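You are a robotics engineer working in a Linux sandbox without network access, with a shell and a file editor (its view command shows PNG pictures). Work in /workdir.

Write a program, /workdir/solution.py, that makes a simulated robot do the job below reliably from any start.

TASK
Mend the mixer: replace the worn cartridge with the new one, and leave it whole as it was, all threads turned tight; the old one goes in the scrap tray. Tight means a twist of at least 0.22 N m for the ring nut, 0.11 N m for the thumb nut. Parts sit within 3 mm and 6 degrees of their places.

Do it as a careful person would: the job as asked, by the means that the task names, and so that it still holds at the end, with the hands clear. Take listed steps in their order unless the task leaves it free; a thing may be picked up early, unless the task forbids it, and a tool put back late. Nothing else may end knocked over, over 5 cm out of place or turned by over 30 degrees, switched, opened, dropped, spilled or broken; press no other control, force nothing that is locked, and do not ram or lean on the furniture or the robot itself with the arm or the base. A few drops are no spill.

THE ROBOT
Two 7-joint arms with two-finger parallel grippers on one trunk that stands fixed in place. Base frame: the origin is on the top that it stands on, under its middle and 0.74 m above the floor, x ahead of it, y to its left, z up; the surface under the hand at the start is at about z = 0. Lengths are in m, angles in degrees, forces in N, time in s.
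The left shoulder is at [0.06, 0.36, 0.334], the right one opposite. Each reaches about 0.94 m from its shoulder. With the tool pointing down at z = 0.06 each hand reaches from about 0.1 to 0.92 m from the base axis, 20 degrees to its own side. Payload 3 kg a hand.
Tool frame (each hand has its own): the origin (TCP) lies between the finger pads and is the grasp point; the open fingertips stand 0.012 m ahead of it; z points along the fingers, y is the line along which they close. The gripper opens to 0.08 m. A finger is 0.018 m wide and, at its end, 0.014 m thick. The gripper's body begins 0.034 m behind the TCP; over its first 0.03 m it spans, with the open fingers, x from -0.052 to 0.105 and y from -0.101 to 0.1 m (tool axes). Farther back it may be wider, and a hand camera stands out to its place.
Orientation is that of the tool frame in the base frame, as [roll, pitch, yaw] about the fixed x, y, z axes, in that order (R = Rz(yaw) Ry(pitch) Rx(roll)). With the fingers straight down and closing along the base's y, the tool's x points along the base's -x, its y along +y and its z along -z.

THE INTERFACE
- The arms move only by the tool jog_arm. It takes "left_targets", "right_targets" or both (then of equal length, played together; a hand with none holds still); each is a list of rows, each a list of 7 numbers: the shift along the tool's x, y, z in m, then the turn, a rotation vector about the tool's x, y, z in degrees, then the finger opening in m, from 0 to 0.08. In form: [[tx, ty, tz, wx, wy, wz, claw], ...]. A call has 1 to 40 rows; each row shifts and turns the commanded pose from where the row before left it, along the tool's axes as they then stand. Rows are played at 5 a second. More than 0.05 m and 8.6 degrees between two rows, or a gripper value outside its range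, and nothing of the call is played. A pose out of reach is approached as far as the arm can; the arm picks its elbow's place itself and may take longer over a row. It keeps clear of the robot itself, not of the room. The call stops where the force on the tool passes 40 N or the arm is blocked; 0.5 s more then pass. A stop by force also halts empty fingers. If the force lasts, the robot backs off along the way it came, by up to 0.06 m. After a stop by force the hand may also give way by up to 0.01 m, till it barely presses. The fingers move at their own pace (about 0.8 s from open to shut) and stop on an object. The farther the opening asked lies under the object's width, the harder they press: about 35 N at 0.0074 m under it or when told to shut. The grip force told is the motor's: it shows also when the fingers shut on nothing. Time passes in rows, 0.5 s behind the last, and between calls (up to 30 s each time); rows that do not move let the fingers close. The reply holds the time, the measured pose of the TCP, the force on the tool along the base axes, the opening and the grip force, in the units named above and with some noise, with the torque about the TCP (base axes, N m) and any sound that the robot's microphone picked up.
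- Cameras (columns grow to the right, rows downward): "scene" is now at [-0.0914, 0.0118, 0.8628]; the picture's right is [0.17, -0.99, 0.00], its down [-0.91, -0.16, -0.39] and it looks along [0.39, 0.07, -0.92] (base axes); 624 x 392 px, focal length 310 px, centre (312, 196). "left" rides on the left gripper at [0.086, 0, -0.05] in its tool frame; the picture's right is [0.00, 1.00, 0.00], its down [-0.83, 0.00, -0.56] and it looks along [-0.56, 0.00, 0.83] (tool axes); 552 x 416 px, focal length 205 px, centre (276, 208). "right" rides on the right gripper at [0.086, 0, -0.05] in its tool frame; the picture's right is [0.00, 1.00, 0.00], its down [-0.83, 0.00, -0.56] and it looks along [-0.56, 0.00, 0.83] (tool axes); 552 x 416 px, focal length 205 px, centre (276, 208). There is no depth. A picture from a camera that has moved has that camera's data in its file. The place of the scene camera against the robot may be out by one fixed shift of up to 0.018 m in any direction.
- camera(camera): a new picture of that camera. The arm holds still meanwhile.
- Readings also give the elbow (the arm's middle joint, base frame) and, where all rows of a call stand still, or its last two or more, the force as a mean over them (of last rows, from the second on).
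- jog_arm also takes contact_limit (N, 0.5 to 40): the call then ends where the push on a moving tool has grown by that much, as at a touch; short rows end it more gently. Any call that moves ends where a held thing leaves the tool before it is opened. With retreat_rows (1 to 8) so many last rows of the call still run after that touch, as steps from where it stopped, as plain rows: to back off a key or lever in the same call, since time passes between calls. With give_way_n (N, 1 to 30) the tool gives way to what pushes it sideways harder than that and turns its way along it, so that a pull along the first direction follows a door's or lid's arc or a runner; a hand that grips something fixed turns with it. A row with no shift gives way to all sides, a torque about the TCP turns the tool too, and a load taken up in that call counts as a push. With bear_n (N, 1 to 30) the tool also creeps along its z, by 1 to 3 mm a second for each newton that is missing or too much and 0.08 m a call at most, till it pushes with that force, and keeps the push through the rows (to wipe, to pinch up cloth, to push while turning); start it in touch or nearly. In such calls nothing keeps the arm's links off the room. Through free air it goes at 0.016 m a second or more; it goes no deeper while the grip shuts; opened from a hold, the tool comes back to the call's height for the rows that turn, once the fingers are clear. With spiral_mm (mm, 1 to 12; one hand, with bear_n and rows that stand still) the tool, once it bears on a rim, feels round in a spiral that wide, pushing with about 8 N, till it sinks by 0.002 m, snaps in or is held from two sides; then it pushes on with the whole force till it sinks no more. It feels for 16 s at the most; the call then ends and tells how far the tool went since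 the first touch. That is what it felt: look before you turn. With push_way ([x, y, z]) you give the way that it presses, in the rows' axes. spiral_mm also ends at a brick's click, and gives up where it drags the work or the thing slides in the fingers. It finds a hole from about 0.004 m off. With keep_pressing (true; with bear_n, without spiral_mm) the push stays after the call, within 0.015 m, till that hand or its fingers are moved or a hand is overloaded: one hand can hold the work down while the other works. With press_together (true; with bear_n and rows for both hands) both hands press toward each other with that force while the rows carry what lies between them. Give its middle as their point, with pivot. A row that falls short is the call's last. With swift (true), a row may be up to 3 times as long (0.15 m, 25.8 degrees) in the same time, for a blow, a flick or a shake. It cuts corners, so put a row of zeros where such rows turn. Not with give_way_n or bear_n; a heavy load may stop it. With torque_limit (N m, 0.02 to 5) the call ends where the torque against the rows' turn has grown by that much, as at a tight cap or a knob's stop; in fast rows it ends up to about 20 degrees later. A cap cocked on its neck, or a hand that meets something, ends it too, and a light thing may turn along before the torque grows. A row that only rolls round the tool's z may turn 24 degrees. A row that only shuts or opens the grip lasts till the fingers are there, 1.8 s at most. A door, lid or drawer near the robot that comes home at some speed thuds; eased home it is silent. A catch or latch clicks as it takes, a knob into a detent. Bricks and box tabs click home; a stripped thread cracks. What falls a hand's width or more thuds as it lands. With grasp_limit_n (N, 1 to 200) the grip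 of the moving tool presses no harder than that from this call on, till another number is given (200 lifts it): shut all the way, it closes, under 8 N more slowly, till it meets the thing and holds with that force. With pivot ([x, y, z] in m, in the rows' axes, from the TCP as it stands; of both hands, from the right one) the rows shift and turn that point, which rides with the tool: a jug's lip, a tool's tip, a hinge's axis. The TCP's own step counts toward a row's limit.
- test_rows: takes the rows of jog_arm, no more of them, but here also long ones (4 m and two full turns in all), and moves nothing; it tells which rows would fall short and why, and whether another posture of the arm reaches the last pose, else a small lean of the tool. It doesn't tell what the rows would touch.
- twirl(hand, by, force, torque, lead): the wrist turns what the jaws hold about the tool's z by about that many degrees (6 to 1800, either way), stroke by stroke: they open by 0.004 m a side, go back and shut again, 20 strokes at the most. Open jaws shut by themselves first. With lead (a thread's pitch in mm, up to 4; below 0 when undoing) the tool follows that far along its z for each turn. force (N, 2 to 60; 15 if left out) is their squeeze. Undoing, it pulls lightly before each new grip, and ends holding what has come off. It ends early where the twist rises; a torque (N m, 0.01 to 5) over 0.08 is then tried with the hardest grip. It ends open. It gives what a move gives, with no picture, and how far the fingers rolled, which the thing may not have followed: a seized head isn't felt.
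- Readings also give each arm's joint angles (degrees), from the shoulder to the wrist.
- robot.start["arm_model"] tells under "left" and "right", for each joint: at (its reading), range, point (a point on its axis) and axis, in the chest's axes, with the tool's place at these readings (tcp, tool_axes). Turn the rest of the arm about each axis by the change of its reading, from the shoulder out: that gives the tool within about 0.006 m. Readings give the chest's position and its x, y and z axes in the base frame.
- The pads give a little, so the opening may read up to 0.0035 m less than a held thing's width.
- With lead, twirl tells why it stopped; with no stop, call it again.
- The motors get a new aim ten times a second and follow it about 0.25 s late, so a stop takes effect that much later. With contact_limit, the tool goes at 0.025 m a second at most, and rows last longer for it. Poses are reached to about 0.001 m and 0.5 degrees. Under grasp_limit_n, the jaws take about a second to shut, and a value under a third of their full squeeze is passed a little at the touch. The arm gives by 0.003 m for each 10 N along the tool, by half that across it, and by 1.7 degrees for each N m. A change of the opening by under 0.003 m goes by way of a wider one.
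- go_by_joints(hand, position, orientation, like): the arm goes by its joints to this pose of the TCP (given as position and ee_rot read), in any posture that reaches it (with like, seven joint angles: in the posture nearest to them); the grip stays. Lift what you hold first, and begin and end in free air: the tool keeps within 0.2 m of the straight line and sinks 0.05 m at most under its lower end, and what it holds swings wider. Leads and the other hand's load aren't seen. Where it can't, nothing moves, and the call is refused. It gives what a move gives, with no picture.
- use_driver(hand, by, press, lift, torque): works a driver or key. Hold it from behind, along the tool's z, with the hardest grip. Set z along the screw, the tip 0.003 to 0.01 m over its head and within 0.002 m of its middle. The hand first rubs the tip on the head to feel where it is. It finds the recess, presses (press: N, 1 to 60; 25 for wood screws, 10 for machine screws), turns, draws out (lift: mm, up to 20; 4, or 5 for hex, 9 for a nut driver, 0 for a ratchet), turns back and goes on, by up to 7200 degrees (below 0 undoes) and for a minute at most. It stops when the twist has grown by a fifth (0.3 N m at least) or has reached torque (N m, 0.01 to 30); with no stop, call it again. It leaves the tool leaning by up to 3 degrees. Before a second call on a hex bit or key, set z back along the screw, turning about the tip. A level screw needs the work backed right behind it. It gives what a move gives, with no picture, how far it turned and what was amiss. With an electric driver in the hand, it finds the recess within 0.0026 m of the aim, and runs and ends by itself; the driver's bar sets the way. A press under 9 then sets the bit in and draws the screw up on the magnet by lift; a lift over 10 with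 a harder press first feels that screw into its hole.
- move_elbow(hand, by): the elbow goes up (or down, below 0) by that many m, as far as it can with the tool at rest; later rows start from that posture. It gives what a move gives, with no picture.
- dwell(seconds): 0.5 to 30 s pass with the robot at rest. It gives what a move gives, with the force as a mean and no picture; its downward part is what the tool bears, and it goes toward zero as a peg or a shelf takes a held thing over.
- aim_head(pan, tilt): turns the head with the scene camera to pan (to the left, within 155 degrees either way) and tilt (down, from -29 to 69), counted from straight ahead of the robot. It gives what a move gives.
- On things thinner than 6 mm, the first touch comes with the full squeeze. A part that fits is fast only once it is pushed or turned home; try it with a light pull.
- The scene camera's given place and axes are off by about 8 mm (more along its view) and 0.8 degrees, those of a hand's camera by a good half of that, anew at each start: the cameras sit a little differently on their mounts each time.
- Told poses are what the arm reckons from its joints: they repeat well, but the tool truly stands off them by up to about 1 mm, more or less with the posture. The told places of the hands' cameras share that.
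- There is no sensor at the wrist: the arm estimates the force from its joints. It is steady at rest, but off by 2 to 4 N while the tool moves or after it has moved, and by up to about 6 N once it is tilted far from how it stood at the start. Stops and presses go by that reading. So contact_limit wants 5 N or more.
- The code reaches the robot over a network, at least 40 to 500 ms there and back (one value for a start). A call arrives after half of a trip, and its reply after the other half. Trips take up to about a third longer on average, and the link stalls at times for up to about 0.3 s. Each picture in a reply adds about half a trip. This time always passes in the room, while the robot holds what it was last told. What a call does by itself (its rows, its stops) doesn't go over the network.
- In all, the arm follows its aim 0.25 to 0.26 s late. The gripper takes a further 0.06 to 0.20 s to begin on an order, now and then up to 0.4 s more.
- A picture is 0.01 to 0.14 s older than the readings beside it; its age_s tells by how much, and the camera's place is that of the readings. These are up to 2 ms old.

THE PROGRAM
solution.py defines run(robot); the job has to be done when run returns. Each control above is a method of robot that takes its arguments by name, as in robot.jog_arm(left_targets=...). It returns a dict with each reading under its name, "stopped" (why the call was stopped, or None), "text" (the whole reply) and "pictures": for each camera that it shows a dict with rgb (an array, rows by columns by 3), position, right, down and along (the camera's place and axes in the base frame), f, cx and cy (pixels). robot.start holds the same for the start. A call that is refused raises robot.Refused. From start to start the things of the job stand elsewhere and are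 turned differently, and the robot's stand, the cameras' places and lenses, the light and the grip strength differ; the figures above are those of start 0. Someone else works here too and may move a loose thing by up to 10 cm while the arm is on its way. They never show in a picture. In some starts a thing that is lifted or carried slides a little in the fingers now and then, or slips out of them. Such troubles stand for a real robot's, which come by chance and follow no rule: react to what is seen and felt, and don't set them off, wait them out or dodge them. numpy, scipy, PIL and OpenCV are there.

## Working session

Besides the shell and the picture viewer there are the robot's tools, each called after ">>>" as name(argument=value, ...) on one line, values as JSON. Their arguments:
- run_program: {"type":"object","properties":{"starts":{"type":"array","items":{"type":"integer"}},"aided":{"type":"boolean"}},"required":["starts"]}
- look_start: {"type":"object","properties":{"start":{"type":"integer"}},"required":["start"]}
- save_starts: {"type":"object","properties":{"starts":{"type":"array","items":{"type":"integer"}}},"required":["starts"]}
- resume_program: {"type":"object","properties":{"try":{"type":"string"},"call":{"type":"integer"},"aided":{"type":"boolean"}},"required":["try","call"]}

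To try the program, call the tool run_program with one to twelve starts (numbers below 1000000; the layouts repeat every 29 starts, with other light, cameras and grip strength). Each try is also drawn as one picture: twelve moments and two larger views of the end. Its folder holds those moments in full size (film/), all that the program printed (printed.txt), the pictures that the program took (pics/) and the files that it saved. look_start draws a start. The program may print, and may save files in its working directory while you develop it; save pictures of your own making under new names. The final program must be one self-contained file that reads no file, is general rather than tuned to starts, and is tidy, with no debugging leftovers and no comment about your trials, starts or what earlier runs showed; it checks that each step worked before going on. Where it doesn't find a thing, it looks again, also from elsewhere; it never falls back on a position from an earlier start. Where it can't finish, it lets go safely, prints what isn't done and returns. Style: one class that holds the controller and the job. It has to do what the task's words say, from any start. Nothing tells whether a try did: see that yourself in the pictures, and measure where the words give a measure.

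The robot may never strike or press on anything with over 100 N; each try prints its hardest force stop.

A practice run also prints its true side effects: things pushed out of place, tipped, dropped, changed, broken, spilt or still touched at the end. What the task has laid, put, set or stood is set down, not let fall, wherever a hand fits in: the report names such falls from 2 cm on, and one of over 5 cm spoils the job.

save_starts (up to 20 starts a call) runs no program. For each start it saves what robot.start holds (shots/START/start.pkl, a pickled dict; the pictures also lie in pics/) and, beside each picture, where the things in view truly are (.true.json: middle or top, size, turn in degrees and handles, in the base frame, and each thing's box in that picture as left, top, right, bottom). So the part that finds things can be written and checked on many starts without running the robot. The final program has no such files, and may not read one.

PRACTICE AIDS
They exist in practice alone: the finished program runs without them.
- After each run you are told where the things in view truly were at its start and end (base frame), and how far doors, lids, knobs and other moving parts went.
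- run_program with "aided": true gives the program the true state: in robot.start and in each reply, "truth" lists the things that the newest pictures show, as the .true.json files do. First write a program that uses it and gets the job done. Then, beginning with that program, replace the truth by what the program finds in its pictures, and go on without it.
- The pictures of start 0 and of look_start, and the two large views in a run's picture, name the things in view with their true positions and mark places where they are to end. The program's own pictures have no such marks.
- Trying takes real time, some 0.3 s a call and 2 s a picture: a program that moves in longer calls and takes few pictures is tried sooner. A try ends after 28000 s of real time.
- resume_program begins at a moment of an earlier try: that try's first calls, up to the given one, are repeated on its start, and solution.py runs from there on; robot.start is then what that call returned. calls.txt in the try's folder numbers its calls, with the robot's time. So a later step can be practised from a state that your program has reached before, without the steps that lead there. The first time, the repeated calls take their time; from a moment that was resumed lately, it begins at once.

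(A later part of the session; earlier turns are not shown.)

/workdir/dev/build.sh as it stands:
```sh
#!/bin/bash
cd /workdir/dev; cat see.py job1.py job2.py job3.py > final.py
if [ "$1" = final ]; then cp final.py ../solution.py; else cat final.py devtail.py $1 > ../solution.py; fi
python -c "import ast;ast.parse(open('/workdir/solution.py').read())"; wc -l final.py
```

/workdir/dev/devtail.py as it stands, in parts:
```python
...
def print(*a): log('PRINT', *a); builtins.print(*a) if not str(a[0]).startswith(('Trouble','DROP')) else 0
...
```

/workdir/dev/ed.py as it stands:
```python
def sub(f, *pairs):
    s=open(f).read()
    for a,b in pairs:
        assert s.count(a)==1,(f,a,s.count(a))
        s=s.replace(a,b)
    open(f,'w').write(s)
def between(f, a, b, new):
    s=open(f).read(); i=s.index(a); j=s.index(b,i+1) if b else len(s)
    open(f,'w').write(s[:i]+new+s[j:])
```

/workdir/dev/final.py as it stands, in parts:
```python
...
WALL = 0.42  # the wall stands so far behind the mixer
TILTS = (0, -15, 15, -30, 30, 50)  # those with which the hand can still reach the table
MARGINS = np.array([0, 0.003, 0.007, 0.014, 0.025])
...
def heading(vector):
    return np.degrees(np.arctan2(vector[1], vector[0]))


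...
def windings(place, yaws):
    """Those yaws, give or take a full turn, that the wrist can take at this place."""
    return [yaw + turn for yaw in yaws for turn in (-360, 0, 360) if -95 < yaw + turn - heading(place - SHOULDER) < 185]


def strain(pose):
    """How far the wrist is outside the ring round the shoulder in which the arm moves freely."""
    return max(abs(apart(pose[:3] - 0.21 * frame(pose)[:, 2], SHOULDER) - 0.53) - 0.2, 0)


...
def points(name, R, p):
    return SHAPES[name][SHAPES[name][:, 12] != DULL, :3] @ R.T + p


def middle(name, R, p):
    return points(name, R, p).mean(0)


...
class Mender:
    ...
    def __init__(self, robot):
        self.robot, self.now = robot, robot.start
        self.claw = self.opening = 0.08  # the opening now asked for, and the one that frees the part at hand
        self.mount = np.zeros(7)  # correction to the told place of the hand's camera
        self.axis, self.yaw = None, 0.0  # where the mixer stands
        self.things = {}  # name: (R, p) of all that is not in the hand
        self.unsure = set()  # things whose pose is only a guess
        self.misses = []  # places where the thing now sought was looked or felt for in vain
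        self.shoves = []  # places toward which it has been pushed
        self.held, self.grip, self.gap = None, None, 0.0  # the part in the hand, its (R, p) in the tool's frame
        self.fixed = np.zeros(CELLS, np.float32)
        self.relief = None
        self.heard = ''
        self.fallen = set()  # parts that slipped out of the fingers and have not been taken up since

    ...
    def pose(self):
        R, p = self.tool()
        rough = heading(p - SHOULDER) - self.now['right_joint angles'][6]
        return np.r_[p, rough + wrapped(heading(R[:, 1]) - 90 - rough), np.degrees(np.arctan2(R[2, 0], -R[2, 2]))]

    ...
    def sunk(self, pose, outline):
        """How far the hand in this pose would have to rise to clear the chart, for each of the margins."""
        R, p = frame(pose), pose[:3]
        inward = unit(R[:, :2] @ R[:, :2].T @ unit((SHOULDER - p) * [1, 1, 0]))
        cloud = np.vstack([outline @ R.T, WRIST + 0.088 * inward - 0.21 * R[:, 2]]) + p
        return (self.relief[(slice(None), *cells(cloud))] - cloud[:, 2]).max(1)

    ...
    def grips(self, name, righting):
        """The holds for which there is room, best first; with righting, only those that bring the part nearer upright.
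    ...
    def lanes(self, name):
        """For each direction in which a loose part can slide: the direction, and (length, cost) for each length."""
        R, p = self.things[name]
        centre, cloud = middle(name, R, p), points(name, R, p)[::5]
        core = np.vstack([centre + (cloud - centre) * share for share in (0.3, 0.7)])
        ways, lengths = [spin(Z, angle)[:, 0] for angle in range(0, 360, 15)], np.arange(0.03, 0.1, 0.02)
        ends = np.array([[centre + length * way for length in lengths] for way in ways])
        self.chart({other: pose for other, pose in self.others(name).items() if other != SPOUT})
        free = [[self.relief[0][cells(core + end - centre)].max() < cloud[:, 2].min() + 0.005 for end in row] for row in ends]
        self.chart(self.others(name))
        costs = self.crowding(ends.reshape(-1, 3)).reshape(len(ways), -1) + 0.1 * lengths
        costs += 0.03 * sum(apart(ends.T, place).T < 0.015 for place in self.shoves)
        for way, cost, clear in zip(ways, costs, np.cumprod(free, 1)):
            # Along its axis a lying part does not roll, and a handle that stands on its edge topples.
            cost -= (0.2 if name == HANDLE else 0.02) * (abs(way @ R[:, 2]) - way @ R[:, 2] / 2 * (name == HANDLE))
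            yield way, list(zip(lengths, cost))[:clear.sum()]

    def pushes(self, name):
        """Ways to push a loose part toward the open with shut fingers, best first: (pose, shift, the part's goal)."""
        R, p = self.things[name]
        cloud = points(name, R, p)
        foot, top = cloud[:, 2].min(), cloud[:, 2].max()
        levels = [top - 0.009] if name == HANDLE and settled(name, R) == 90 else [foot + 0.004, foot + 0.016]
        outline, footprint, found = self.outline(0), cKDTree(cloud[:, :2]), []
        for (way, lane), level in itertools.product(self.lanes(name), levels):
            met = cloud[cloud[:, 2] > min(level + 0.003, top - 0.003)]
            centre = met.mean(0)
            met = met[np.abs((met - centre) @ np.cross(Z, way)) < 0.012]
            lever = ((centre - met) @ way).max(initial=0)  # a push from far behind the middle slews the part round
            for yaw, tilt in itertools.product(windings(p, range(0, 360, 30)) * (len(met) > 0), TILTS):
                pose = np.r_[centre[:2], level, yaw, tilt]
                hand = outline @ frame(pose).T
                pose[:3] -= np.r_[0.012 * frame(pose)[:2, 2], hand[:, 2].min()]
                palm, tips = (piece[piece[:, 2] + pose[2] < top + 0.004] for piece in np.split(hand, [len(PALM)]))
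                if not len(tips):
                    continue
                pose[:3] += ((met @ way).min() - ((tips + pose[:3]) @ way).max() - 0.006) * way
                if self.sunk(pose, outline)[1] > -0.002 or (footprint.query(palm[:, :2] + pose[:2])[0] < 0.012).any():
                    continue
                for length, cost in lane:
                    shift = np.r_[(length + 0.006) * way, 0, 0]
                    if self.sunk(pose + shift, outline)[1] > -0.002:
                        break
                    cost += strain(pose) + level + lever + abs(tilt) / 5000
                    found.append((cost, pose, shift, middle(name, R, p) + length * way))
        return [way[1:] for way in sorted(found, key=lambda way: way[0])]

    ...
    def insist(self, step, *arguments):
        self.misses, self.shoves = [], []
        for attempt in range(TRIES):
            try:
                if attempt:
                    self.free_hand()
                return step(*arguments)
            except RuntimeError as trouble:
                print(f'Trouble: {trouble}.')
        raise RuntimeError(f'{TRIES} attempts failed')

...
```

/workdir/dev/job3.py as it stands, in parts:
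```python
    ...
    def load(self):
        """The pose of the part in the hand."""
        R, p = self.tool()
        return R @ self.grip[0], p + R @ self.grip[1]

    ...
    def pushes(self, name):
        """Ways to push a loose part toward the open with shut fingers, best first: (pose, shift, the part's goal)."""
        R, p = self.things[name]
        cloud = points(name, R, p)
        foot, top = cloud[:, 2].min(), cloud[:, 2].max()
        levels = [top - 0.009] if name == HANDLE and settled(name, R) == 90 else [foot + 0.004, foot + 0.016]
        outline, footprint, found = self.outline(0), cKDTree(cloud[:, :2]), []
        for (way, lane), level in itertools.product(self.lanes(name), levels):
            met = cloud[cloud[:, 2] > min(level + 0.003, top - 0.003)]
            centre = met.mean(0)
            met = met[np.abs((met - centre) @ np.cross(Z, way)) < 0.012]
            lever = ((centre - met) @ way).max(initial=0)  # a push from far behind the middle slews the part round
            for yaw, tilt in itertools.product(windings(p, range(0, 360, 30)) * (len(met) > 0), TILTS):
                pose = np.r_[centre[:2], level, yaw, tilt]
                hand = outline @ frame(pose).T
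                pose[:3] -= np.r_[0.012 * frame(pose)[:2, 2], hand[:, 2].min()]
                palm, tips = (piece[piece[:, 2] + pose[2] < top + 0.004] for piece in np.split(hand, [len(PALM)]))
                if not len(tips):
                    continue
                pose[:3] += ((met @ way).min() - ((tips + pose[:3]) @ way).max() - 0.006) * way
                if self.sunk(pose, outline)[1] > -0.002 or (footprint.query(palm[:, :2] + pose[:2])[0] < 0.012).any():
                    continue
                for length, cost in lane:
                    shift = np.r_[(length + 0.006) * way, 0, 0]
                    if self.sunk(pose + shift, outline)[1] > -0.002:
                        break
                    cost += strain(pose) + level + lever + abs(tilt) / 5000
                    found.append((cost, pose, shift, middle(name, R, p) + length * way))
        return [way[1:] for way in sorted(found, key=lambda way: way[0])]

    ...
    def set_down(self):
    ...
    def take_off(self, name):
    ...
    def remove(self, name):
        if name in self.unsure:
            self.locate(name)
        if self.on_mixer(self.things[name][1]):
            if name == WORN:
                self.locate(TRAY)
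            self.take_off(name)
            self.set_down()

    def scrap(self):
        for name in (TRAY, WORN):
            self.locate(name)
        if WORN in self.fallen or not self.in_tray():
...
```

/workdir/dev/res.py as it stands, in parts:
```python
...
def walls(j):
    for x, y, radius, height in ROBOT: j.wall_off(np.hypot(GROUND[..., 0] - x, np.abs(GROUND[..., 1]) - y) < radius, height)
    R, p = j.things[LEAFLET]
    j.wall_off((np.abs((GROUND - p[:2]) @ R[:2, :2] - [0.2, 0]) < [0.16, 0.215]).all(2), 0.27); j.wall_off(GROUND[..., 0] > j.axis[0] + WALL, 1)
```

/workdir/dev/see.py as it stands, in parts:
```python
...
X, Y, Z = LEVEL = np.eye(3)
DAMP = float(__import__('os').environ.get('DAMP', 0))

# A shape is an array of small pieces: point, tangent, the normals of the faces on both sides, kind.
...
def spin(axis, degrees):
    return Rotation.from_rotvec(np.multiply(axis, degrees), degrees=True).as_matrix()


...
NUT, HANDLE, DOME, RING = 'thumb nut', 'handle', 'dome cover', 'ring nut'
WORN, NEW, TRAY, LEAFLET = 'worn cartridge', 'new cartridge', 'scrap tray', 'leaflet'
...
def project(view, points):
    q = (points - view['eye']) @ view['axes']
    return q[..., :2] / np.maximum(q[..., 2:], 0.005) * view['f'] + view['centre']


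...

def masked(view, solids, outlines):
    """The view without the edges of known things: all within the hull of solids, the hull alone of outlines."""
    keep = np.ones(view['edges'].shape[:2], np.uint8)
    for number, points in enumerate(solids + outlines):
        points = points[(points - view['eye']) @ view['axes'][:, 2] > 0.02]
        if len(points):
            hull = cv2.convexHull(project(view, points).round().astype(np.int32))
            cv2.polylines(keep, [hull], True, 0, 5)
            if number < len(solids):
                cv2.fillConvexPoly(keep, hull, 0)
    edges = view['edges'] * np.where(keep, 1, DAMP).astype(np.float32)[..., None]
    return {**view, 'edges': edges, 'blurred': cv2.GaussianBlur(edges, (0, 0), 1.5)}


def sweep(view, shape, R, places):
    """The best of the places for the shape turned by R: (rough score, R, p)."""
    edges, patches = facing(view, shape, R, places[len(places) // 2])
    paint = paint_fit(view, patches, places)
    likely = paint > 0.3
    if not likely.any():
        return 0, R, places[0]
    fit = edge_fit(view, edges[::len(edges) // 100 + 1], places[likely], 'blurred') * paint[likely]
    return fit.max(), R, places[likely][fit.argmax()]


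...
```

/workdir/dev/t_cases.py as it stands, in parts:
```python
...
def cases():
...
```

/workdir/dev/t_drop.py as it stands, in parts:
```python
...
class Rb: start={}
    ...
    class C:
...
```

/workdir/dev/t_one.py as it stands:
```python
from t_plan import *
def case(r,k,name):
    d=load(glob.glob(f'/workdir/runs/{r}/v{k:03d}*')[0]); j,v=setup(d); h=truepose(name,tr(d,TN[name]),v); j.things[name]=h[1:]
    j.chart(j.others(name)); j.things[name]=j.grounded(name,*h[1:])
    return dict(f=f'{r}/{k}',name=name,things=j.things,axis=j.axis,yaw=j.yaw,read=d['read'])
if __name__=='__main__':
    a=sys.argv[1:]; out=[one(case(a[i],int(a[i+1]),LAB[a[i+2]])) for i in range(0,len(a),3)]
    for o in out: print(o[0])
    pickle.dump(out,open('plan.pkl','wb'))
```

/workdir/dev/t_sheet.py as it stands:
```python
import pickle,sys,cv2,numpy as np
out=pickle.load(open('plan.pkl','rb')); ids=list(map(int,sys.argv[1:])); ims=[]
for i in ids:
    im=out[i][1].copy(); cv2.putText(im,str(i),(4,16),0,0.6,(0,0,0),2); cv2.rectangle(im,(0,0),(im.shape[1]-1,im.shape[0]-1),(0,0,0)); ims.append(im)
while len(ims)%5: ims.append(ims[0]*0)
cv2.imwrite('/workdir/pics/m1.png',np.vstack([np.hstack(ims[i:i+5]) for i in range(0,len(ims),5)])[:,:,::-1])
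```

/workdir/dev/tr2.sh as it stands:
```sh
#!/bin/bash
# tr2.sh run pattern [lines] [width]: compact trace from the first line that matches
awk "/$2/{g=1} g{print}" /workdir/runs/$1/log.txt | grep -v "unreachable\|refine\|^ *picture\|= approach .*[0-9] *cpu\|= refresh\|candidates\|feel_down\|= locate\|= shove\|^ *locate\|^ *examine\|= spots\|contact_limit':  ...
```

```bash
cd /workdir/dev; python - <<'E'
from ed import *
sub('see.py',("DAMP = float(__import__('os').environ.get('DAMP', 0))\n",""))
between('see.py','def masked','def sweep','''def masked(view, solids, outlines):
    """The view with the edges of known things dimmed: all within the hull of solids, the hull alone of outlines."""
    dimmed = np.zeros(view['edges'].shape[:2], np.uint8)
    for number, cloud in enumerate(solids + outlines):
        cloud = cloud[(cloud - view['eye']) @ view['axes'][:, 2] > 0.02]
        if len(cloud):
            hull = cv2.convexHull(project(view, cloud).round().astype(np.int32))
            cv2.polylines(dimmed, [hull], True, 1, 5)
            if number < len(solids):
                cv2.fillConvexPoly(dimmed, hull, 1)
    edges = view['edges'] / (1 + dimmed[..., None])
    return {**view, 'edges': edges, 'blurred': cv2.GaussianBlur(edges, (0, 0), 1.5)}


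''')
sub('job3.py',("""            self.take_off(name)
            self.set_down()

    def scrap""","""            self.take_off(name)
            self.set_down()
        elif name == WORN:
            self.scrap()

    def scrap"""))
E
./build.sh; cat > t_syn.py <<'E'
from t_plan import *
rng=np.random.default_rng(1); C=[]
for r in sorted(glob.glob('/workdir/runs/042_*')):
    if r.endswith('42'): continue
    for name,lab in ((NEW,'puton_newcartridge'),(RING,'puton_ringnut'),(DOME,'puton_domecover'),(HANDLE,'puton_handle'),(NUT,'puton_thumbnut'),(NEW,'puton_newcartridge')):
        d=load(sorted(glob.glob(f'{r}/v*_{lab}.pkl'))[0]); s=d['state']; things=dict(s['things']); LR,Lp=things[LEAFLET]
        foot=points(LEAFLET,LR,Lp); foot=((foot-Lp)@LR)[:,0].min()
        R=spin(Z,heading(LR[:,0])+rng.choice([90,-90])+rng.normal()*8)@(spin(Y,90) if name!=HANDLE else [LEVEL,spin(X,180)][rng.integers(2)])
        P=points(name,R,np.zeros(3)); y=s['axis'][1]+rng.uniform(-0.13,0.1)
        loc=(np.array([0,y,0])+[Lp[0],0,0]-Lp)@LR
        if abs(loc[1])>0.2: continue
        p=Lp+LR@[foot-(P@LR)[:,0].max()+0.003,loc[1]-(P@LR)[:,1].mean(),0]; p[2]=-P[:,2].min()
        things[name]=R,p
        C.append(dict(f=r[-7:]+' gap %.3f'%(middle(name,R,p)[0]-s['axis'][0]),name=name,things=things,axis=s['axis'],yaw=s['yaw'],read=d['read']))
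pickle.dump(C,open('syn.pkl','wb'))
with Pool(2) as P: out=P.map(one,C,1)
for i,o in enumerate(out): print(i,o[0][:8]+o[0][18:125])
pickle.dump(out,open('plan.pkl','wb'))
E
time python t_syn.py
```

```text
1244 final.py
0 start41  new ca lean  90 at [0.51 0.1 ] rel [ 0.13 -0.08] PUSHES 33 (array([  0.031, 150.   ,  30.   ]), array([-0.
1 start41  ring n lean  90 at [0.51 0.14] rel [ 0.13 -0.04] grips   6 best [-19.   0.] op 0.046 w 0.024 land (0, 90) 
2 start41  dome c lean  90 at [0.51 0.16] rel [ 0.13 -0.02] grips   4 best [-13.   0.] op 0.058 w 0.035 land (0, 90) 
3 start41  handle lean   0 at [0.53 0.24] rel [0.15 0.06] PUSHES 12 (array([  0.03,   0.  , -15.  ]), array([-0.014, 
4 start41  thumb  lean  90 at [0.52 0.14] rel [ 0.14 -0.04] PUSHES 0 [] 0.1s
5 start41  new ca lean  90 at [0.52 0.17] rel [ 0.15 -0.01] PUSHES 14 (array([  0.031, 150.   ,  30.   ]), array([-0.
6 start43  new ca lean  90 at [0.45 0.1 ] rel [ 0.13 -0.03] PUSHES 0 [] 0.1s
7 start43  ring n lean  90 at [0.45 0.18] rel [0.13 0.05] grips   2 best [-7.  0.] op 0.046 w 0.024 land (0, 90) 0.1s
8 start43  dome c lean  90 at [0.44 0.12] rel [ 0.12 -0.01] PUSHES 0 [] 0.1s
9 start43  handle lean 180 at [0.44 0.18] rel [0.12 0.05] PUSHES 2 (array([  0.03,   0.  , -15.  ]), array([-0.   , -
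10 start43  thumb  lean  90 at [0.45 0.05] rel [ 0.12 -0.08] PUSHES 7 (array([  0.031,   0.   , -30.   ]), array([-0.0
11 start44  new ca lean  90 at [0.51 0.23] rel [0.14 0.  ] PUSHES 6 (array([  0.031,  30.   , -30.   ]), array([-0.009
12 start44  handle lean 180 at [0.5  0.23] rel [ 0.13 -0.  ] PUSHES 1 (array([  0.018,  30.   , -15.   ]), array([0.  
13 start44  thumb  lean  90 at [0.51 0.29] rel [0.13 0.06] PUSHES 0 [] 0.1s
14 start44  new ca lean  90 at [0.51 0.27] rel [0.13 0.04] PUSHES 0 [] 0.1s
15 start45  new ca lean  90 at [0.51 0.2 ] rel [0.19 0.07] PUSHES 49 (array([  0.03,   0.  , -15.  ]), array([-0.025, 
16 start45  ring n lean  90 at [0.49 0.06] rel [ 0.17 -0.07] grips  16 best [ -3. -15.] op 0.046 w 0.024 land (0, 90) 
17 start45  dome c lean  90 at [0.48 0.06] rel [ 0.16 -0.07] grips  18 best [-0.  0.] op 0.058 w 0.035 land (0, 90) 0.
18 start45  handle lean   0 at [0.5  0.21] rel [0.18 0.08] PUSHES 83 (array([  0.03,   0.  , -15.  ]), array([-0.025, 
19 start45  thumb  lean  90 at [0.5  0.07] rel [ 0.18 -0.06] grips   4 best [164.  30.] op 0.038 w 0.016 land (0, 90) 
20 start45  new ca lean  90 at [0.51 0.16] rel [0.19 0.03] PUSHES 18 (array([  0.03,   0.  , -15.  ]), array([-0.025, 
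21 start46  new ca lean  90 at [0.56 0.1 ] rel [ 0.19 -0.08] PUSHES 124 (array([  0.03,   0.  , -15.  ]), array([ 0.02
22 start46  ring n lean  90 at [0.54 0.18] rel [ 0.16 -0.  ] grips  12 best [9. 0.] op 0.046 w 0.024 land (0, 90) 0.1s
23 start46  handle lean   0 at [0.54 0.13] rel [ 0.17 -0.05] PUSHES 91 (array([  0.031, 210.   ,  30.   ]), array([-0.
24 start46  new ca lean  90 at [0.53 0.22] rel [0.16 0.04] PUSHES 9 (array([  0.03,   0.  , -15.  ]), array([ 0.025, -
25 start47  new ca lean  90 at [0.48 0.2 ] rel [0.1  0.02] PUSHES 0 [] 0.1s
26 start47  ring n lean  90 at [0.47 0.1 ] rel [ 0.1  -0.08] grips   4 best [  2. -15.] op 0.046 w 0.024 land (0, 90) 
27 start47  handle lean 180 at [0.47 0.13] rel [ 0.1  -0.05] PUSHES 3 (array([  0.03,   0.  , -15.  ]), array([-0.009,
28 start47  thumb  lean  90 at [0.48 0.09] rel [ 0.11 -0.09] PUSHES 3 (array([  0.018,   0.   , -15.   ]), array([0.  
29 start48  ring n lean  90 at [0.35 0.15] rel [ 0.07 -0.03] PUSHES 0 [] 0.1s
30 start48  dome c lean  90 at [0.34 0.16] rel [ 0.07 -0.02] PUSHES 0 [] 0.1s
31 start48  handle lean   0 at [0.35 0.25] rel [0.08 0.07] PUSHES 6 (array([  0.03,   0.  , -15.  ]), array([-0.009, -
32 start48  thumb  lean  90 at [0.36 0.19] rel [0.09 0.01] PUSHES 0 [] 0.1s
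33 start48  new ca lean  90 at [0.34 0.12] rel [ 0.07 -0.06] grips   2 best [ 73. -30.] op 0.029 w 0.007 land (60, 0) 
34 start49  new ca lean  90 at [0.42 0.1 ] rel [ 0.09 -0.08] PUSHES 0 [] 0.1s
35 start49  ring n lean  90 at [0.44 0.24] rel [0.12 0.06] grips   4 best [-16.   0.] op 0.046 w 0.024 land (0, 90) 0.
36 start49  dome c lean  90 at [0.42 0.17] rel [ 0.1  -0.01] PUSHES 0 [] 0.1s
37 start49  handle lean   0 at [0.43 0.18] rel [0.11 0.  ] PUSHES 0 [] 0.1s
38 start49  thumb  lean  90 at [0.45 0.24] rel [0.13 0.06] PUSHES 0 [] 0.1s
39 start49  new ca lean  90 at [0.42 0.18] rel [0.1 0. ] PUSHES 0 [] 0.2s
40 start50  new ca lean  90 at [0.47 0.04] rel [ 0.1  -0.09] PUSHES 7 (array([  0.03,   0.  , -15.  ]), array([-0.009,
41 start50  ring n lean  90 at [0.47 0.06] rel [ 0.09 -0.07] grips   4 best [9. 0.] op 0.046 w 0.024 land (0, 90) 0.1s
42 start50  dome c lean  90 at [0.45 0.21] rel [0.08 0.08] grips   2 best [2. 0.] op 0.058 w 0.035 land (0, 90) 0.1s
43 start50  handle lean   0 at [0.46 0.17] rel [0.09 0.04] PUSHES 0 [] 0.1s
44 start50  thumb  lean  90 at [0.46 0.2 ] rel [0.09 0.07] PUSHES 0 [] 0.1s
45 start50  new ca lean  90 at [0.48 0.01] rel [ 0.11 -0.12] PUSHES 10 (array([  0.03,   0.  , -15.  ]), array([-0.009
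46 start51  new ca lean  90 at [ 0.54 -0.01] rel [ 0.17 -0.09] PUSHES 25 (array([  0.03,   0.  , -15.  ]), array([-0. 
47 start51  ring n lean  90 at [0.53 0.12] rel [0.16 0.04] grips   4 best [5. 0.] op 0.046 w 0.024 land (0, 90) 0.1s
48 start51  dome c lean  90 at [0.53 0.11] rel [0.15 0.03] grips   8 best [2. 0.] op 0.058 w 0.035 land (0, 90) 0.1s
49 start51  handle lean 180 at [0.52 0.16] rel [0.15 0.08] PUSHES 4 (array([  0.018, -30.   , -15.   ]), array([ 0.009
50 start51  thumb  lean  90 at [0.54 0.13] rel [0.16 0.05] PUSHES 0 [] 0.1s
51 start51  new ca lean  90 at [0.55 0.03] rel [ 0.18 -0.05] PUSHES 16 (array([  0.03,   0.  , -15.  ]), array([-0.   
52 start52  new ca lean  90 at [0.51 0.13] rel [ 0.14 -0.05] PUSHES 27 (array([  0.018,  30.   , -15.   ]), array([-0.
53 start52  ring n lean  90 at [0.5  0.18] rel [ 0.13 -0.  ] PUSHES 2 (array([  0.03,  30.  , -15.  ]), array([-0.009,
54 start52  thumb  lean  90 at [0.5  0.21] rel [0.13 0.03] PUSHES 0 [] 0.1s
55 start52  new ca lean  90 at [0.52 0.13] rel [ 0.14 -0.05] PUSHES 13 (array([  0.019, 210.   ,  30.   ]), array([-0.
real	0m25.452s
user	0m48.236s
sys	0m0.354s
```

```bash
cd /workdir/dev; cat > t_syn2.py <<'E'
from t_plan import *
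import textwrap, inspect
C=pickle.load(open('syn.pkl','rb')); ids=[4,6,8,13,14,25,29,30,32,34,36,37,38,39,43,44,50,54]
src=open('final.py').read()
def variant(*pairs):
    s=src
    for a,b in pairs: assert s.count(a)==1,a; s=s.replace(a,b)
    g={}; exec(s,g); return g
T=("TILTS = (0, -15, 15, -30, 30, 50)","TILTS = (0, -10, 10, -20, 20, -30, 30, 40, 50)")
Yw=("windings(p, range(0, 360, 30)) * (len(met) > 0)","windings(p, range(0, 360, 10)) * (len(met) > 0)")
M=[("if self.sunk(pose, outline)[1] > -0.002 or","if self.sunk(pose, outline)[0] > -0.002 or"),("if self.sunk(pose + shift, outline)[1] > -0.002:","if self.sunk(pose + shift, outline)[0] > -0.002:")]
Fr=("max() < cloud[:, 2].min() + 0.005 for end","max() < cloud[:, 2].min() + 0.012 for end")
V={'tilt':[T],'yaw':[Yw],'both':[T,Yw],'margin':M,'free':[Fr],'all':[T,Yw,*M,Fr]}
def run(k):
    g=variant(*V[k]); res=''; t=time.time()
    for i in ids:
        o=C[i]; j=g['Mender'](Rb); j.now=o['read']; j.things=dict(o['things']); j.axis=o['axis']; j.yaw=o['yaw']; walls(j)
        res+='  G' if j.grips(o['name'],False) else '  P' if j.pushes(o['name']) else '  .'
    return '%-7s'%k+res+' %.1f'%((time.time()-t)/len(ids))
print(' '*7+''.join('%3d'%i for i in ids))
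with Pool(2) as P:
    for r in P.map(run,V,1): print(r)
E
python t_syn2.py; python - <<'E'
import sys; sys.path.insert(0,'/workdir/dev')
from t_plan import *
C=pickle.load(open('/workdir/dev/cases.pkl','rb'))
n=0
for o in C:
    m=middle(o['name'],*o['things'][o['name']]); LR,Lp=o['things'][LEAFLET]; l=(m-Lp)@LR; r=m-o['axis']
    if r[0]>0.04 and abs(r[1])<0.13: n+=1; print(o['f'],o['name'],r.round(2),'to leaflet foot %.3f'%(-0.093-l[0]))
print(n,len(C))
E
```

```text
         4  6  8 13 14 25 29 30 32 34 36 37 38 39 43 44 50 54
tilt     .  .  G  .  .  .  .  .  .  .  .  .  .  .  .  .  .  . 1.4
yaw      .  .  .  .  P  .  .  .  .  P  .  .  P  P  .  .  .  . 2.7
both     .  .  G  .  P  .  .  .  .  P  .  .  P  P  .  .  .  . 4.0
margin   .  P  P  .  P  .  .  .  .  P  .  P  .  P  .  .  .  . 1.1
free     .  .  .  .  P  .  .  .  .  P  .  .  .  .  .  .  .  . 1.1
all      P  P  G  .  P  .  .  .  .  P  .  P  P  P  P  .  .  . 4.0
037_start14/v022 worn cartridge [ 0.15 -0.12  0.02] to leaflet foot -0.016
037_start17/v032 dome cover [ 0.1  -0.1   0.02] to leaflet foot 0.097
037_start22/v026 dome cover [0.09 0.02 0.02] to leaflet foot 0.080
038_start38/v032 ring nut [ 0.09 -0.12  0.01] to leaflet foot 0.082
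040_start0/v039 ring nut [ 0.09 -0.12  0.01] to leaflet foot 0.063
040_start15/v054 new cartridge [ 0.08 -0.12  0.01] to leaflet foot 0.087
6 119
```

```bash
cd /workdir/dev; python - <<'E'
from ed import *
sub('job3.py',("windings(p, range(0, 360, 30)) * (len(met) > 0)","windings(p, range(0, 360, 15)) * (len(met) > 0)"),
("""                if self.sunk(pose, outline)[1] > -0.002 or (footprint.query(palm[:, :2] + pose[:2])[0] < 0.012).any():
                    continue
""","""                cramped = self.sunk(pose, outline) > -0.002
                if cramped[0] or (footprint.query(palm[:, :2] + pose[:2])[0] < 0.012).any():
                    continue
"""),
("""                    if self.sunk(pose + shift, outline)[1] > -0.002:
                        break
                    cost += strain(pose) + level + lever + abs(tilt) / 5000
""","""                    cramped |= self.sunk(pose + shift, outline) > -0.002
                    if cramped[0]:
                        break
                    cost += strain(pose) + level + lever + abs(tilt) / 5000 + 0.1 * cramped[1]
"""))
E
./build.sh x1.py; python t_syn.py | grep -c "PUSHES 0"
```

```text
1246 final.py
10
```

>>> run_program(starts=[42,53,57,58,59,60], aided=true)

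```text
start 42: the program ran to its end; ended at 1306 s after 535 calls; force stops 0; side effects: none; picture: runs/044_start42/film.png
truly, at the start (base frame, m): new cartridge middle [0.197, 0.091, 0.04], turned -84.0 degrees; dome cover middle [0.322, 0.23, 0.123], turned -90.0 degrees; mixer handle middle [0.289, 0.23, 0.156], turned -90.0 degrees; thumb nut middle [0.322, 0.23, 0.174], turned -90.0 degrees; scrap top [0.352, -0.011, 0.004], turned 167.0 degrees; scrap tray middle [0.352, -0.011, 0.014], turned 167.0 degrees; leaflet middle [0.562, 0.349, 0.133], turned -93.0 degrees
truly, at the end (base frame, m): dome cover middle [0.322, 0.23, 0.123], turned -70.0 degrees; mixer handle middle [0.289, 0.23, 0.156], turned -90.0 degrees; thumb nut middle [0.322, 0.23, 0.174], turned -150.0 degrees; worn cartridge middle [0.353, -0.011, 0.044], turned -90.0 degrees; scrap top [0.352, -0.012, 0.004], turned 167.0 degrees; leaflet middle [0.562, 0.349, 0.133], turned -93.0 degrees; scrap tray middle [0.352, -0.012, 0.014], turned 167.0 degrees
The mixer is mended.
t 1305.7 pictures 64 lowest elbow (0.307, 0.2411, -0.089) cpu 134

start 53: the program ran to its end; ended at 1554 s after 786 calls; force stops 0; side effects: mx worn on the floor; mx worn was dropped, not set down; picture: runs/044_start53/film.png
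truly, at the start (base frame, m): new cartridge middle [0.306, 0.14, 0.04], turned -77.0 degrees; dome cover middle [0.322, 0.03, 0.123], turned -90.0 degrees; mixer handle middle [0.289, 0.03, 0.156], turned -90.0 degrees; thumb nut middle [0.322, 0.03, 0.174], turned -90.0 degrees; scrap top [0.326, -0.185, 0.004], turned -49.0 degrees; leaflet middle [0.584, 0.023, 0.133], turned -92.0 degrees
truly, at the end (base frame, m): new cartridge middle [0.306, 0.14, 0.04], turned -77.0 degrees; ring nut middle [0.6, -0.3, 0.012], turned -151.0 degrees; dome cover middle [0.538, -0.391, 0.018], turned -90.0 degrees; mixer handle middle [0.32, -0.044, 0.025], turned 52.0 degrees; thumb nut middle [0.488, -0.248, 0.009], turned -75.0 degrees; scrap top [0.327, -0.188, 0.004], turned -49.0 degrees; leaflet middle [0.584, 0.023, 0.133], turned -92.0 degrees; scrap tray middle [0.327, -0.188, 0.014], turned -49.0 degrees
Giving up: 6 attempts failed. Not done: take off the worn cartridge; fit the new cartridge; fit the ring nut; fit the dome cover; fit the handle; fit the thumb nut; leave the worn cartridge in the tray.
t 1554.3 pictures 160 lowest elbow (0.4879, -0.2062, -0.4711) cpu 189

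start 57: the program ran to its end; ended at 843 s after 440 calls; force stops 0; side effects: mx worn was dropped, not set down; picture: runs/044_start57/film.png
truly, at the start (base frame, m): new cartridge middle [0.423, 0.073, 0.04], turned -20.0 degrees; dome cover middle [0.372, 0.18, 0.123], turned -90.0 degrees; mixer handle middle [0.339, 0.18, 0.156], turned -90.0 degrees; thumb nut middle [0.372, 0.18, 0.174], turned -90.0 degrees; scrap top [0.274, -0.047, 0.004], turned -152.0 degrees; leaflet middle [0.561, 0.175, 0.133], turned -92.0 degrees
truly, at the end (base frame, m): new cartridge middle [0.423, 0.073, 0.04], turned -20.0 degrees; ring nut middle [0.601, -0.27, 0.012], turned -92.0 degrees; dome cover middle [0.391, -0.184, 0.018], turned -90.0 degrees; mixer handle middle [0.418, -0.301, 0.013], turned -89.0 degrees; thumb nut middle [0.51, -0.18, 0.009], turned -89.0 degrees; worn cartridge middle [0.372, 0.137, 0.025], turned -132.0 degrees; scrap top [0.274, -0.047, 0.004], turned -152.0 degrees; leaflet middle [0.561, 0.175, 0.133], turned -92.0 degrees; scrap tray middle [0.274, -0.047, 0.014], turned -152.0 degrees
Giving up: 6 attempts failed. Not done: take off the worn cartridge; fit the new cartridge; fit the ring nut; fit the dome cover; fit the handle; fit the thumb nut; leave the worn cartridge in the tray.
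t 843.0 pictures 71 lowest elbow (0.4049, -0.217, -0.5171) cpu 107

start 58: the program ran to its end; ended at 1013 s after 434 calls; force stops 0; side effects: none; picture: runs/044_start58/film.png
truly, at the start (base frame, m): new cartridge middle [0.257, 0.005, 0.04], turned 62.0 degrees; dome cover middle [0.322, 0.13, 0.123], turned -90.0 degrees; mixer handle middle [0.289, 0.13, 0.156], turned -90.0 degrees; thumb nut middle [0.322, 0.13, 0.174], turned -90.0 degrees; scrap top [0.264, -0.135, 0.004], turned -78.0 degrees; leaflet middle [0.569, 0.02, 0.133], turned -82.0 degrees
truly, at the end (base frame, m): dome cover middle [0.322, 0.13, 0.123], turned -90.0 degrees; mixer handle middle [0.289, 0.13, 0.156], turned -90.0 degrees; thumb nut middle [0.322, 0.13, 0.174], turned -86.0 degrees; worn cartridge middle [0.293, -0.115, 0.044], turned -90.0 degrees; scrap top [0.264, -0.135, 0.004], turned -78.0 degrees; leaflet middle [0.569, 0.02, 0.133], turned -82.0 degrees; scrap tray middle [0.264, -0.135, 0.014], turned -78.0 degrees
The mixer is mended.
t 1013.0 pictures 49 lowest elbow (0.526, 0.297, -0.476) cpu 49

start 59: the program ran to its end; ended at 870 s after 392 calls; force stops 0; side effects: none; picture: runs/044_start59/film.png
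truly, at the start (base frame, m): new cartridge middle [0.315, 0.185, 0.04], turned 5.0 degrees; dome cover middle [0.372, 0.08, 0.123], turned -90.0 degrees; mixer handle middle [0.339, 0.08, 0.156], turned -90.0 degrees; thumb nut middle [0.372, 0.08, 0.174], turned -90.0 degrees; scrap top [0.407, -0.203, 0.004], turned 179.0 degrees; leaflet middle [0.538, 0.189, 0.133], turned -83.0 degrees
truly, at the end (base frame, m): new cartridge middle [0.411, 0.121, 0.025], turned -101.0 degrees; ring nut middle [0.542, -0.182, 0.012], turned -64.0 degrees; dome cover middle [0.407, -0.102, 0.024], turned 58.0 degrees; mixer handle middle [0.538, -0.142, 0.013], turned -73.0 degrees; thumb nut middle [0.543, -0.389, 0.009], turned -85.0 degrees; worn cartridge middle [0.407, -0.202, 0.044], turned -90.0 degrees; scrap top [0.405, -0.203, 0.004], turned 180.0 degrees; leaflet middle [0.54, 0.189, 0.133], turned -82.0 degrees; scrap tray middle [0.405, -0.203, 0.014], turned 180.0 degrees
Giving up: 6 attempts failed. Not done: fit the new cartridge; fit the ring nut; fit the dome cover; fit the handle; fit the thumb nut; leave the worn cartridge in the tray.
t 870.4 pictures 65 lowest elbow (0.5209, 0.2058, -0.1347) cpu 111

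start 60: the program ran to its end; ended at 1214 s after 556 calls; force stops 0; side effects: none; picture: runs/044_start60/film.png
truly, at the start (base frame, m): new cartridge middle [0.283, 0.123, 0.04], turned 86.0 degrees; dome cover middle [0.322, 0.23, 0.123], turned -90.0 degrees; mixer handle middle [0.289, 0.23, 0.156], turned -90.0 degrees; thumb nut middle [0.322, 0.23, 0.174], turned -90.0 degrees; scrap top [0.182, -0.03, 0.004], turned -47.0 degrees; leaflet middle [0.541, 0.289, 0.133], turned -84.0 degrees
truly, at the end (base frame, m): new cartridge middle [0.322, 0.23, 0.133], turned 15.0 degrees; dome cover middle [0.322, 0.23, 0.123], turned -102.0 degrees; mixer handle middle [0.289, 0.23, 0.156], turned -90.0 degrees; thumb nut middle [0.322, 0.23, 0.174], turned -104.0 degrees; worn cartridge middle [0.193, -0.037, 0.044], turned -90.0 degrees; scrap top [0.182, -0.03, 0.004], turned -47.0 degrees; leaflet middle [0.541, 0.289, 0.133], turned -84.0 degrees; scrap tray middle [0.182, -0.03, 0.014], turned -47.0 degrees
The mixer is mended.
t 1214.3 pictures 71 lowest elbow (0.469, 0.1849, -0.0901) cpu 74
```

```bash
cd /workdir/dev; for d in ../runs/044_*; do echo "== $(basename $d): $(grep -h '^PRINT' $d/log.txt | sed 's/PRINT //; s/Trouble: //; s/ slipped out of the fingers/ SLIP/' | cut -c1-60 | tr '\n' '|')"; done; ./tr2.sh 044_start53 "^DROP worn" 30 170; echo; ./tr2.sh 044_start57 "^DROP worn" 22 170; echo; ./tr2.sh 044_start59 "^DROP new" 22 170
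```

```text
== 044_start42: DROP handle|the handle SLIP.|DROP dome cover|the dome cover SLIP.|DROP thumb nut|the thumb nut SLIP.|The mixer is mended.|t 1305.7 pictures 64 lowest elbow (0.307, 0.2411, -0.089) cp|
== 044_start53: DROP thumb nut|the thumb nut SLIP.|DROP handle|the handle SLIP.|DROP worn cartridge|the worn cartridge SLIP.|the worn cartridge is nowhere to be seen.|the worn cartridge is nowhere to be seen.|the worn cartridge is nowhere to be seen.|the worn cartridge is nowhere to be seen.|the worn cartridge is nowhere to be seen.|Giving up: 6 attempts failed. Not done: take off the worn ca|t 1554.3 pictures 160 lowest elbow (0.4879, -0.2062, -0.4711|
== 044_start57: DROP handle|the handle SLIP.|DROP worn cartridge|the worn cartridge SLIP.|the worn cartridge lies out of reach.|the worn cartridge lies out of reach.|the worn cartridge is nowhere to be seen.|the worn cartridge lies out of reach.|the worn cartridge lies out of reach.|Giving up: 6 attempts failed. Not done: take off the worn ca|t 843.0 pictures 71 lowest elbow (0.4049, -0.217, -0.5171) c|
== 044_start58: DROP new cartridge|the new cartridge SLIP.|The mixer is mended.|t 1013.0 pictures 49 lowest elbow (0.526, 0.297, -0.476) cpu|
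== 044_start59: DROP handle|the handle SLIP.|DROP dome cover|the dome cover SLIP.|DROP ring nut|the ring nut SLIP.|DROP new cartridge|the new cartridge SLIP.|the new cartridge lies out of reach.|the new cartridge lies out of reach.|the new cartridge lies out of reach.|the new cartridge is nowhere to be seen.|the new cartridge lies out of reach.|Giving up: 6 attempts failed. Not done: fit the new cartridg|t 870.4 pictures 65 lowest elbow (0.5209, 0.2058, -0.1347) c|
== 044_start60: DROP thumb nut|the thumb nut SLIP.|DROP ring nut|the ring nut SLIP.|The mixer is mended.|t 1214.3 pictures 71 lowest elbow (0.469, 0.1849, -0.0901) c|
DROP worn cartridge row 1 of 15
PRINT DROP worn cartridge
 > dwell {'seconds': 2} t=456.5 [ 0.3299 -0.0466 0.1568 0.1003 0.2 ] F=[-0.6, 0.0, -0.1] gap=0.0 thud 
 > jog_arm {} t=456.5 [ 0.3299 -0.0466 0.1568 0.1003 0.2 ] F=[-0.6, 0.0, -0.1] gap=0.0 thud 
PRINT Trouble: the worn cartridge slipped out of the fingers.
remove worn cartridge t=457.5
 = examine -> False ERR [ 194.7 -201. 854.4] tilt 90/9 
PRINT Trouble: the worn cartridge is nowhere to be seen.
remove worn cartridge t=707.7
PRINT Trouble: the worn cartridge is nowhere to be seen.
remove worn cartridge t=906.5
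PRINT Trouble: the worn cartridge is nowhere to be seen.
remove worn cartridge t=1109.7
 = examine -> False ERR [ 186.3 -195.6 857.5] tilt 90/9 
PRINT Trouble: the worn cartridge is nowhere to be seen.
remove worn cartridge t=1320.1
 = examine -> False ERR [ 194.4 -196.1 862.6] tilt 90/6 
PRINT Trouble: the worn cartridge is nowhere to be seen.
PRINT Giving up: 6 attempts failed. Not done: take off the worn cartridge; fit the new cartridge; fit the ring nut; fit the dome cover; fit the handle; fit the thumb nut;
withdraw t=1543.2
 = withdraw -> None 
PRINT t 1554.3 pictures 160 lowest elbow (0.4879, -0.2062, -0.4711) 

DROP worn cartridge row 1 of 17
PRINT DROP worn cartridge
 > dwell {'seconds': 2} t=482.3 [ 0.3392 0.1051 0.1734 0.0003 -0.1 ] F=[1.8, -0.3, 2.0] gap=0.0 
PRINT Trouble: the worn cartridge slipped out of the fingers.
remove worn cartridge t=483.5
 = examine -> True ERR [-1.1 1.3 -2.2] tilt 90/89 
 scrap t=495.0
 = recheck scrap tray view -> True ERR [ 1.2 0.6 10.3] tilt None/0 
 = recheck worn cartridge view -> True ERR [-1.8 1. -2.2] tilt 90/89 
 pick worn cartridge t=506.0
 = grips worn cartridge False -> [0: ] 
 = approach [0: ] 0.0450 -> None 
 shove worn cartridge t=507.5
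 = pushes worn cartridge -> [0: ] 
 = approach [0: ] 0.0500 -> None 
PRINT Trouble: the worn cartridge lies out of reach.
remove worn cartridge t=511.8
 = examine -> True ERR [-1.5 0.8 -1.5] tilt 90/91 
 scrap t=523.0
 = recheck scrap tray view -> True ERR [ 2.3 1.2 10.3] tilt None/0 
 = recheck worn cartridge view -> True ERR [-1.3 1.3 -1.5] tilt 90/91 
 pick worn cartridge t=534.8

DROP new cartridge row 9 of 16
PRINT DROP new cartridge
 > dwell {'seconds': 2} t=545.1 [0.3662 0.0932 0.2109 8.0005 0.3 ] F=[-1.7, -0.7, -0.5] gap=0.0 
PRINT Trouble: the new cartridge slipped out of the fingers.
install new cartridge t=546.4
 = examine -> True ERR [ 0.2 -0.1 -1.4] tilt 90/92 
 pick new cartridge False t=563.2
 = grips new cartridge False -> [0: ] 
 = approach [0: ] 0.0450 -> None 
 shove new cartridge t=566.5
 = pushes new cartridge -> [0: ] 
 = approach [0: ] 0.0500 -> None 
PRINT Trouble: the new cartridge lies out of reach.
install new cartridge t=571.1
 = examine -> True ERR [ 0.3 -0.1 -1.4] tilt 90/91 
 pick new cartridge False t=587.0
 = grips new cartridge False -> [0: ] 
 = approach [0: ] 0.0450 -> None 
 shove new cartridge t=590.5
 = pushes new cartridge -> [0: ] 
 = approach [0: ] 0.0500 -> None 
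PRINT Trouble: the new cartridge lies out of reach.
```

View /workdir/runs/044_start53/film.png

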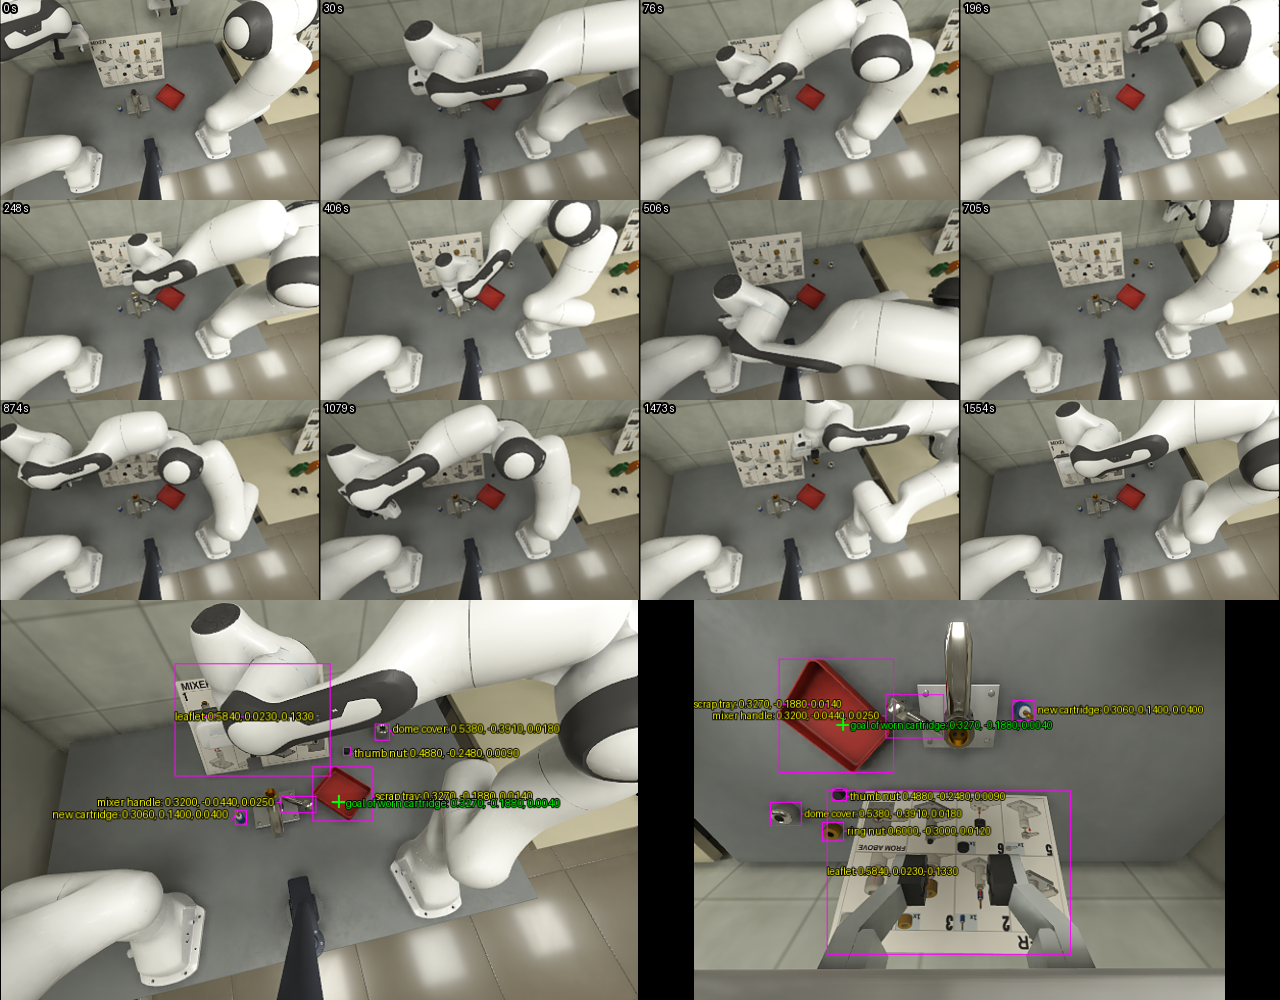

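```bash
cd /workdir/dev; a=$(awk '/^DROP worn/{g=1} g&&/^ *picture/{print $2}' ../runs/044_start57/log.txt | sed -n 2p); b=$(awk '/^DROP new/{g=1} g&&/^ *picture/{print $2}' ../runs/044_start59/log.txt | sed -n 2p); echo $a $b; python t_one.py 044_start57 $a worncartridge 044_start59 $b newcartridge && python t_sheet.py 0 1; python - $a $b <<'E'
import pickle,glob,cv2,numpy as np,sys
ims=[cv2.imdecode(pickle.load(open(glob.glob(f'/workdir/runs/{r}/v{int(k):03d}*')[0],'rb'))['png'],1) for r,k in zip(('044_start57','044_start59'),sys.argv[1:])]
a=cv2.imread('/workdir/pics/m1.png')[:, :704]
b=np.hstack(ims)
a=cv2.copyMakeBorder(a,0,0,0,b.shape[1]-a.shape[1],cv2.BORDER_CONSTANT)
cv2.imwrite('/workdir/pics/m1.png',np.vstack([a,b]))
E
```

```text
24 28
044_start57/24     worn c lean  88 at [0.37 0.14] rel [ 0.   -0.04] PUSHES 0 [] 0.2s
044_start59/28     new ca lean  92 at [0.41 0.12] rel [0.04 0.04] PUSHES 2 (array([  0.044, 105.   ,  30.   ]), array([ 0.031, -0.018])) 0.2s
```

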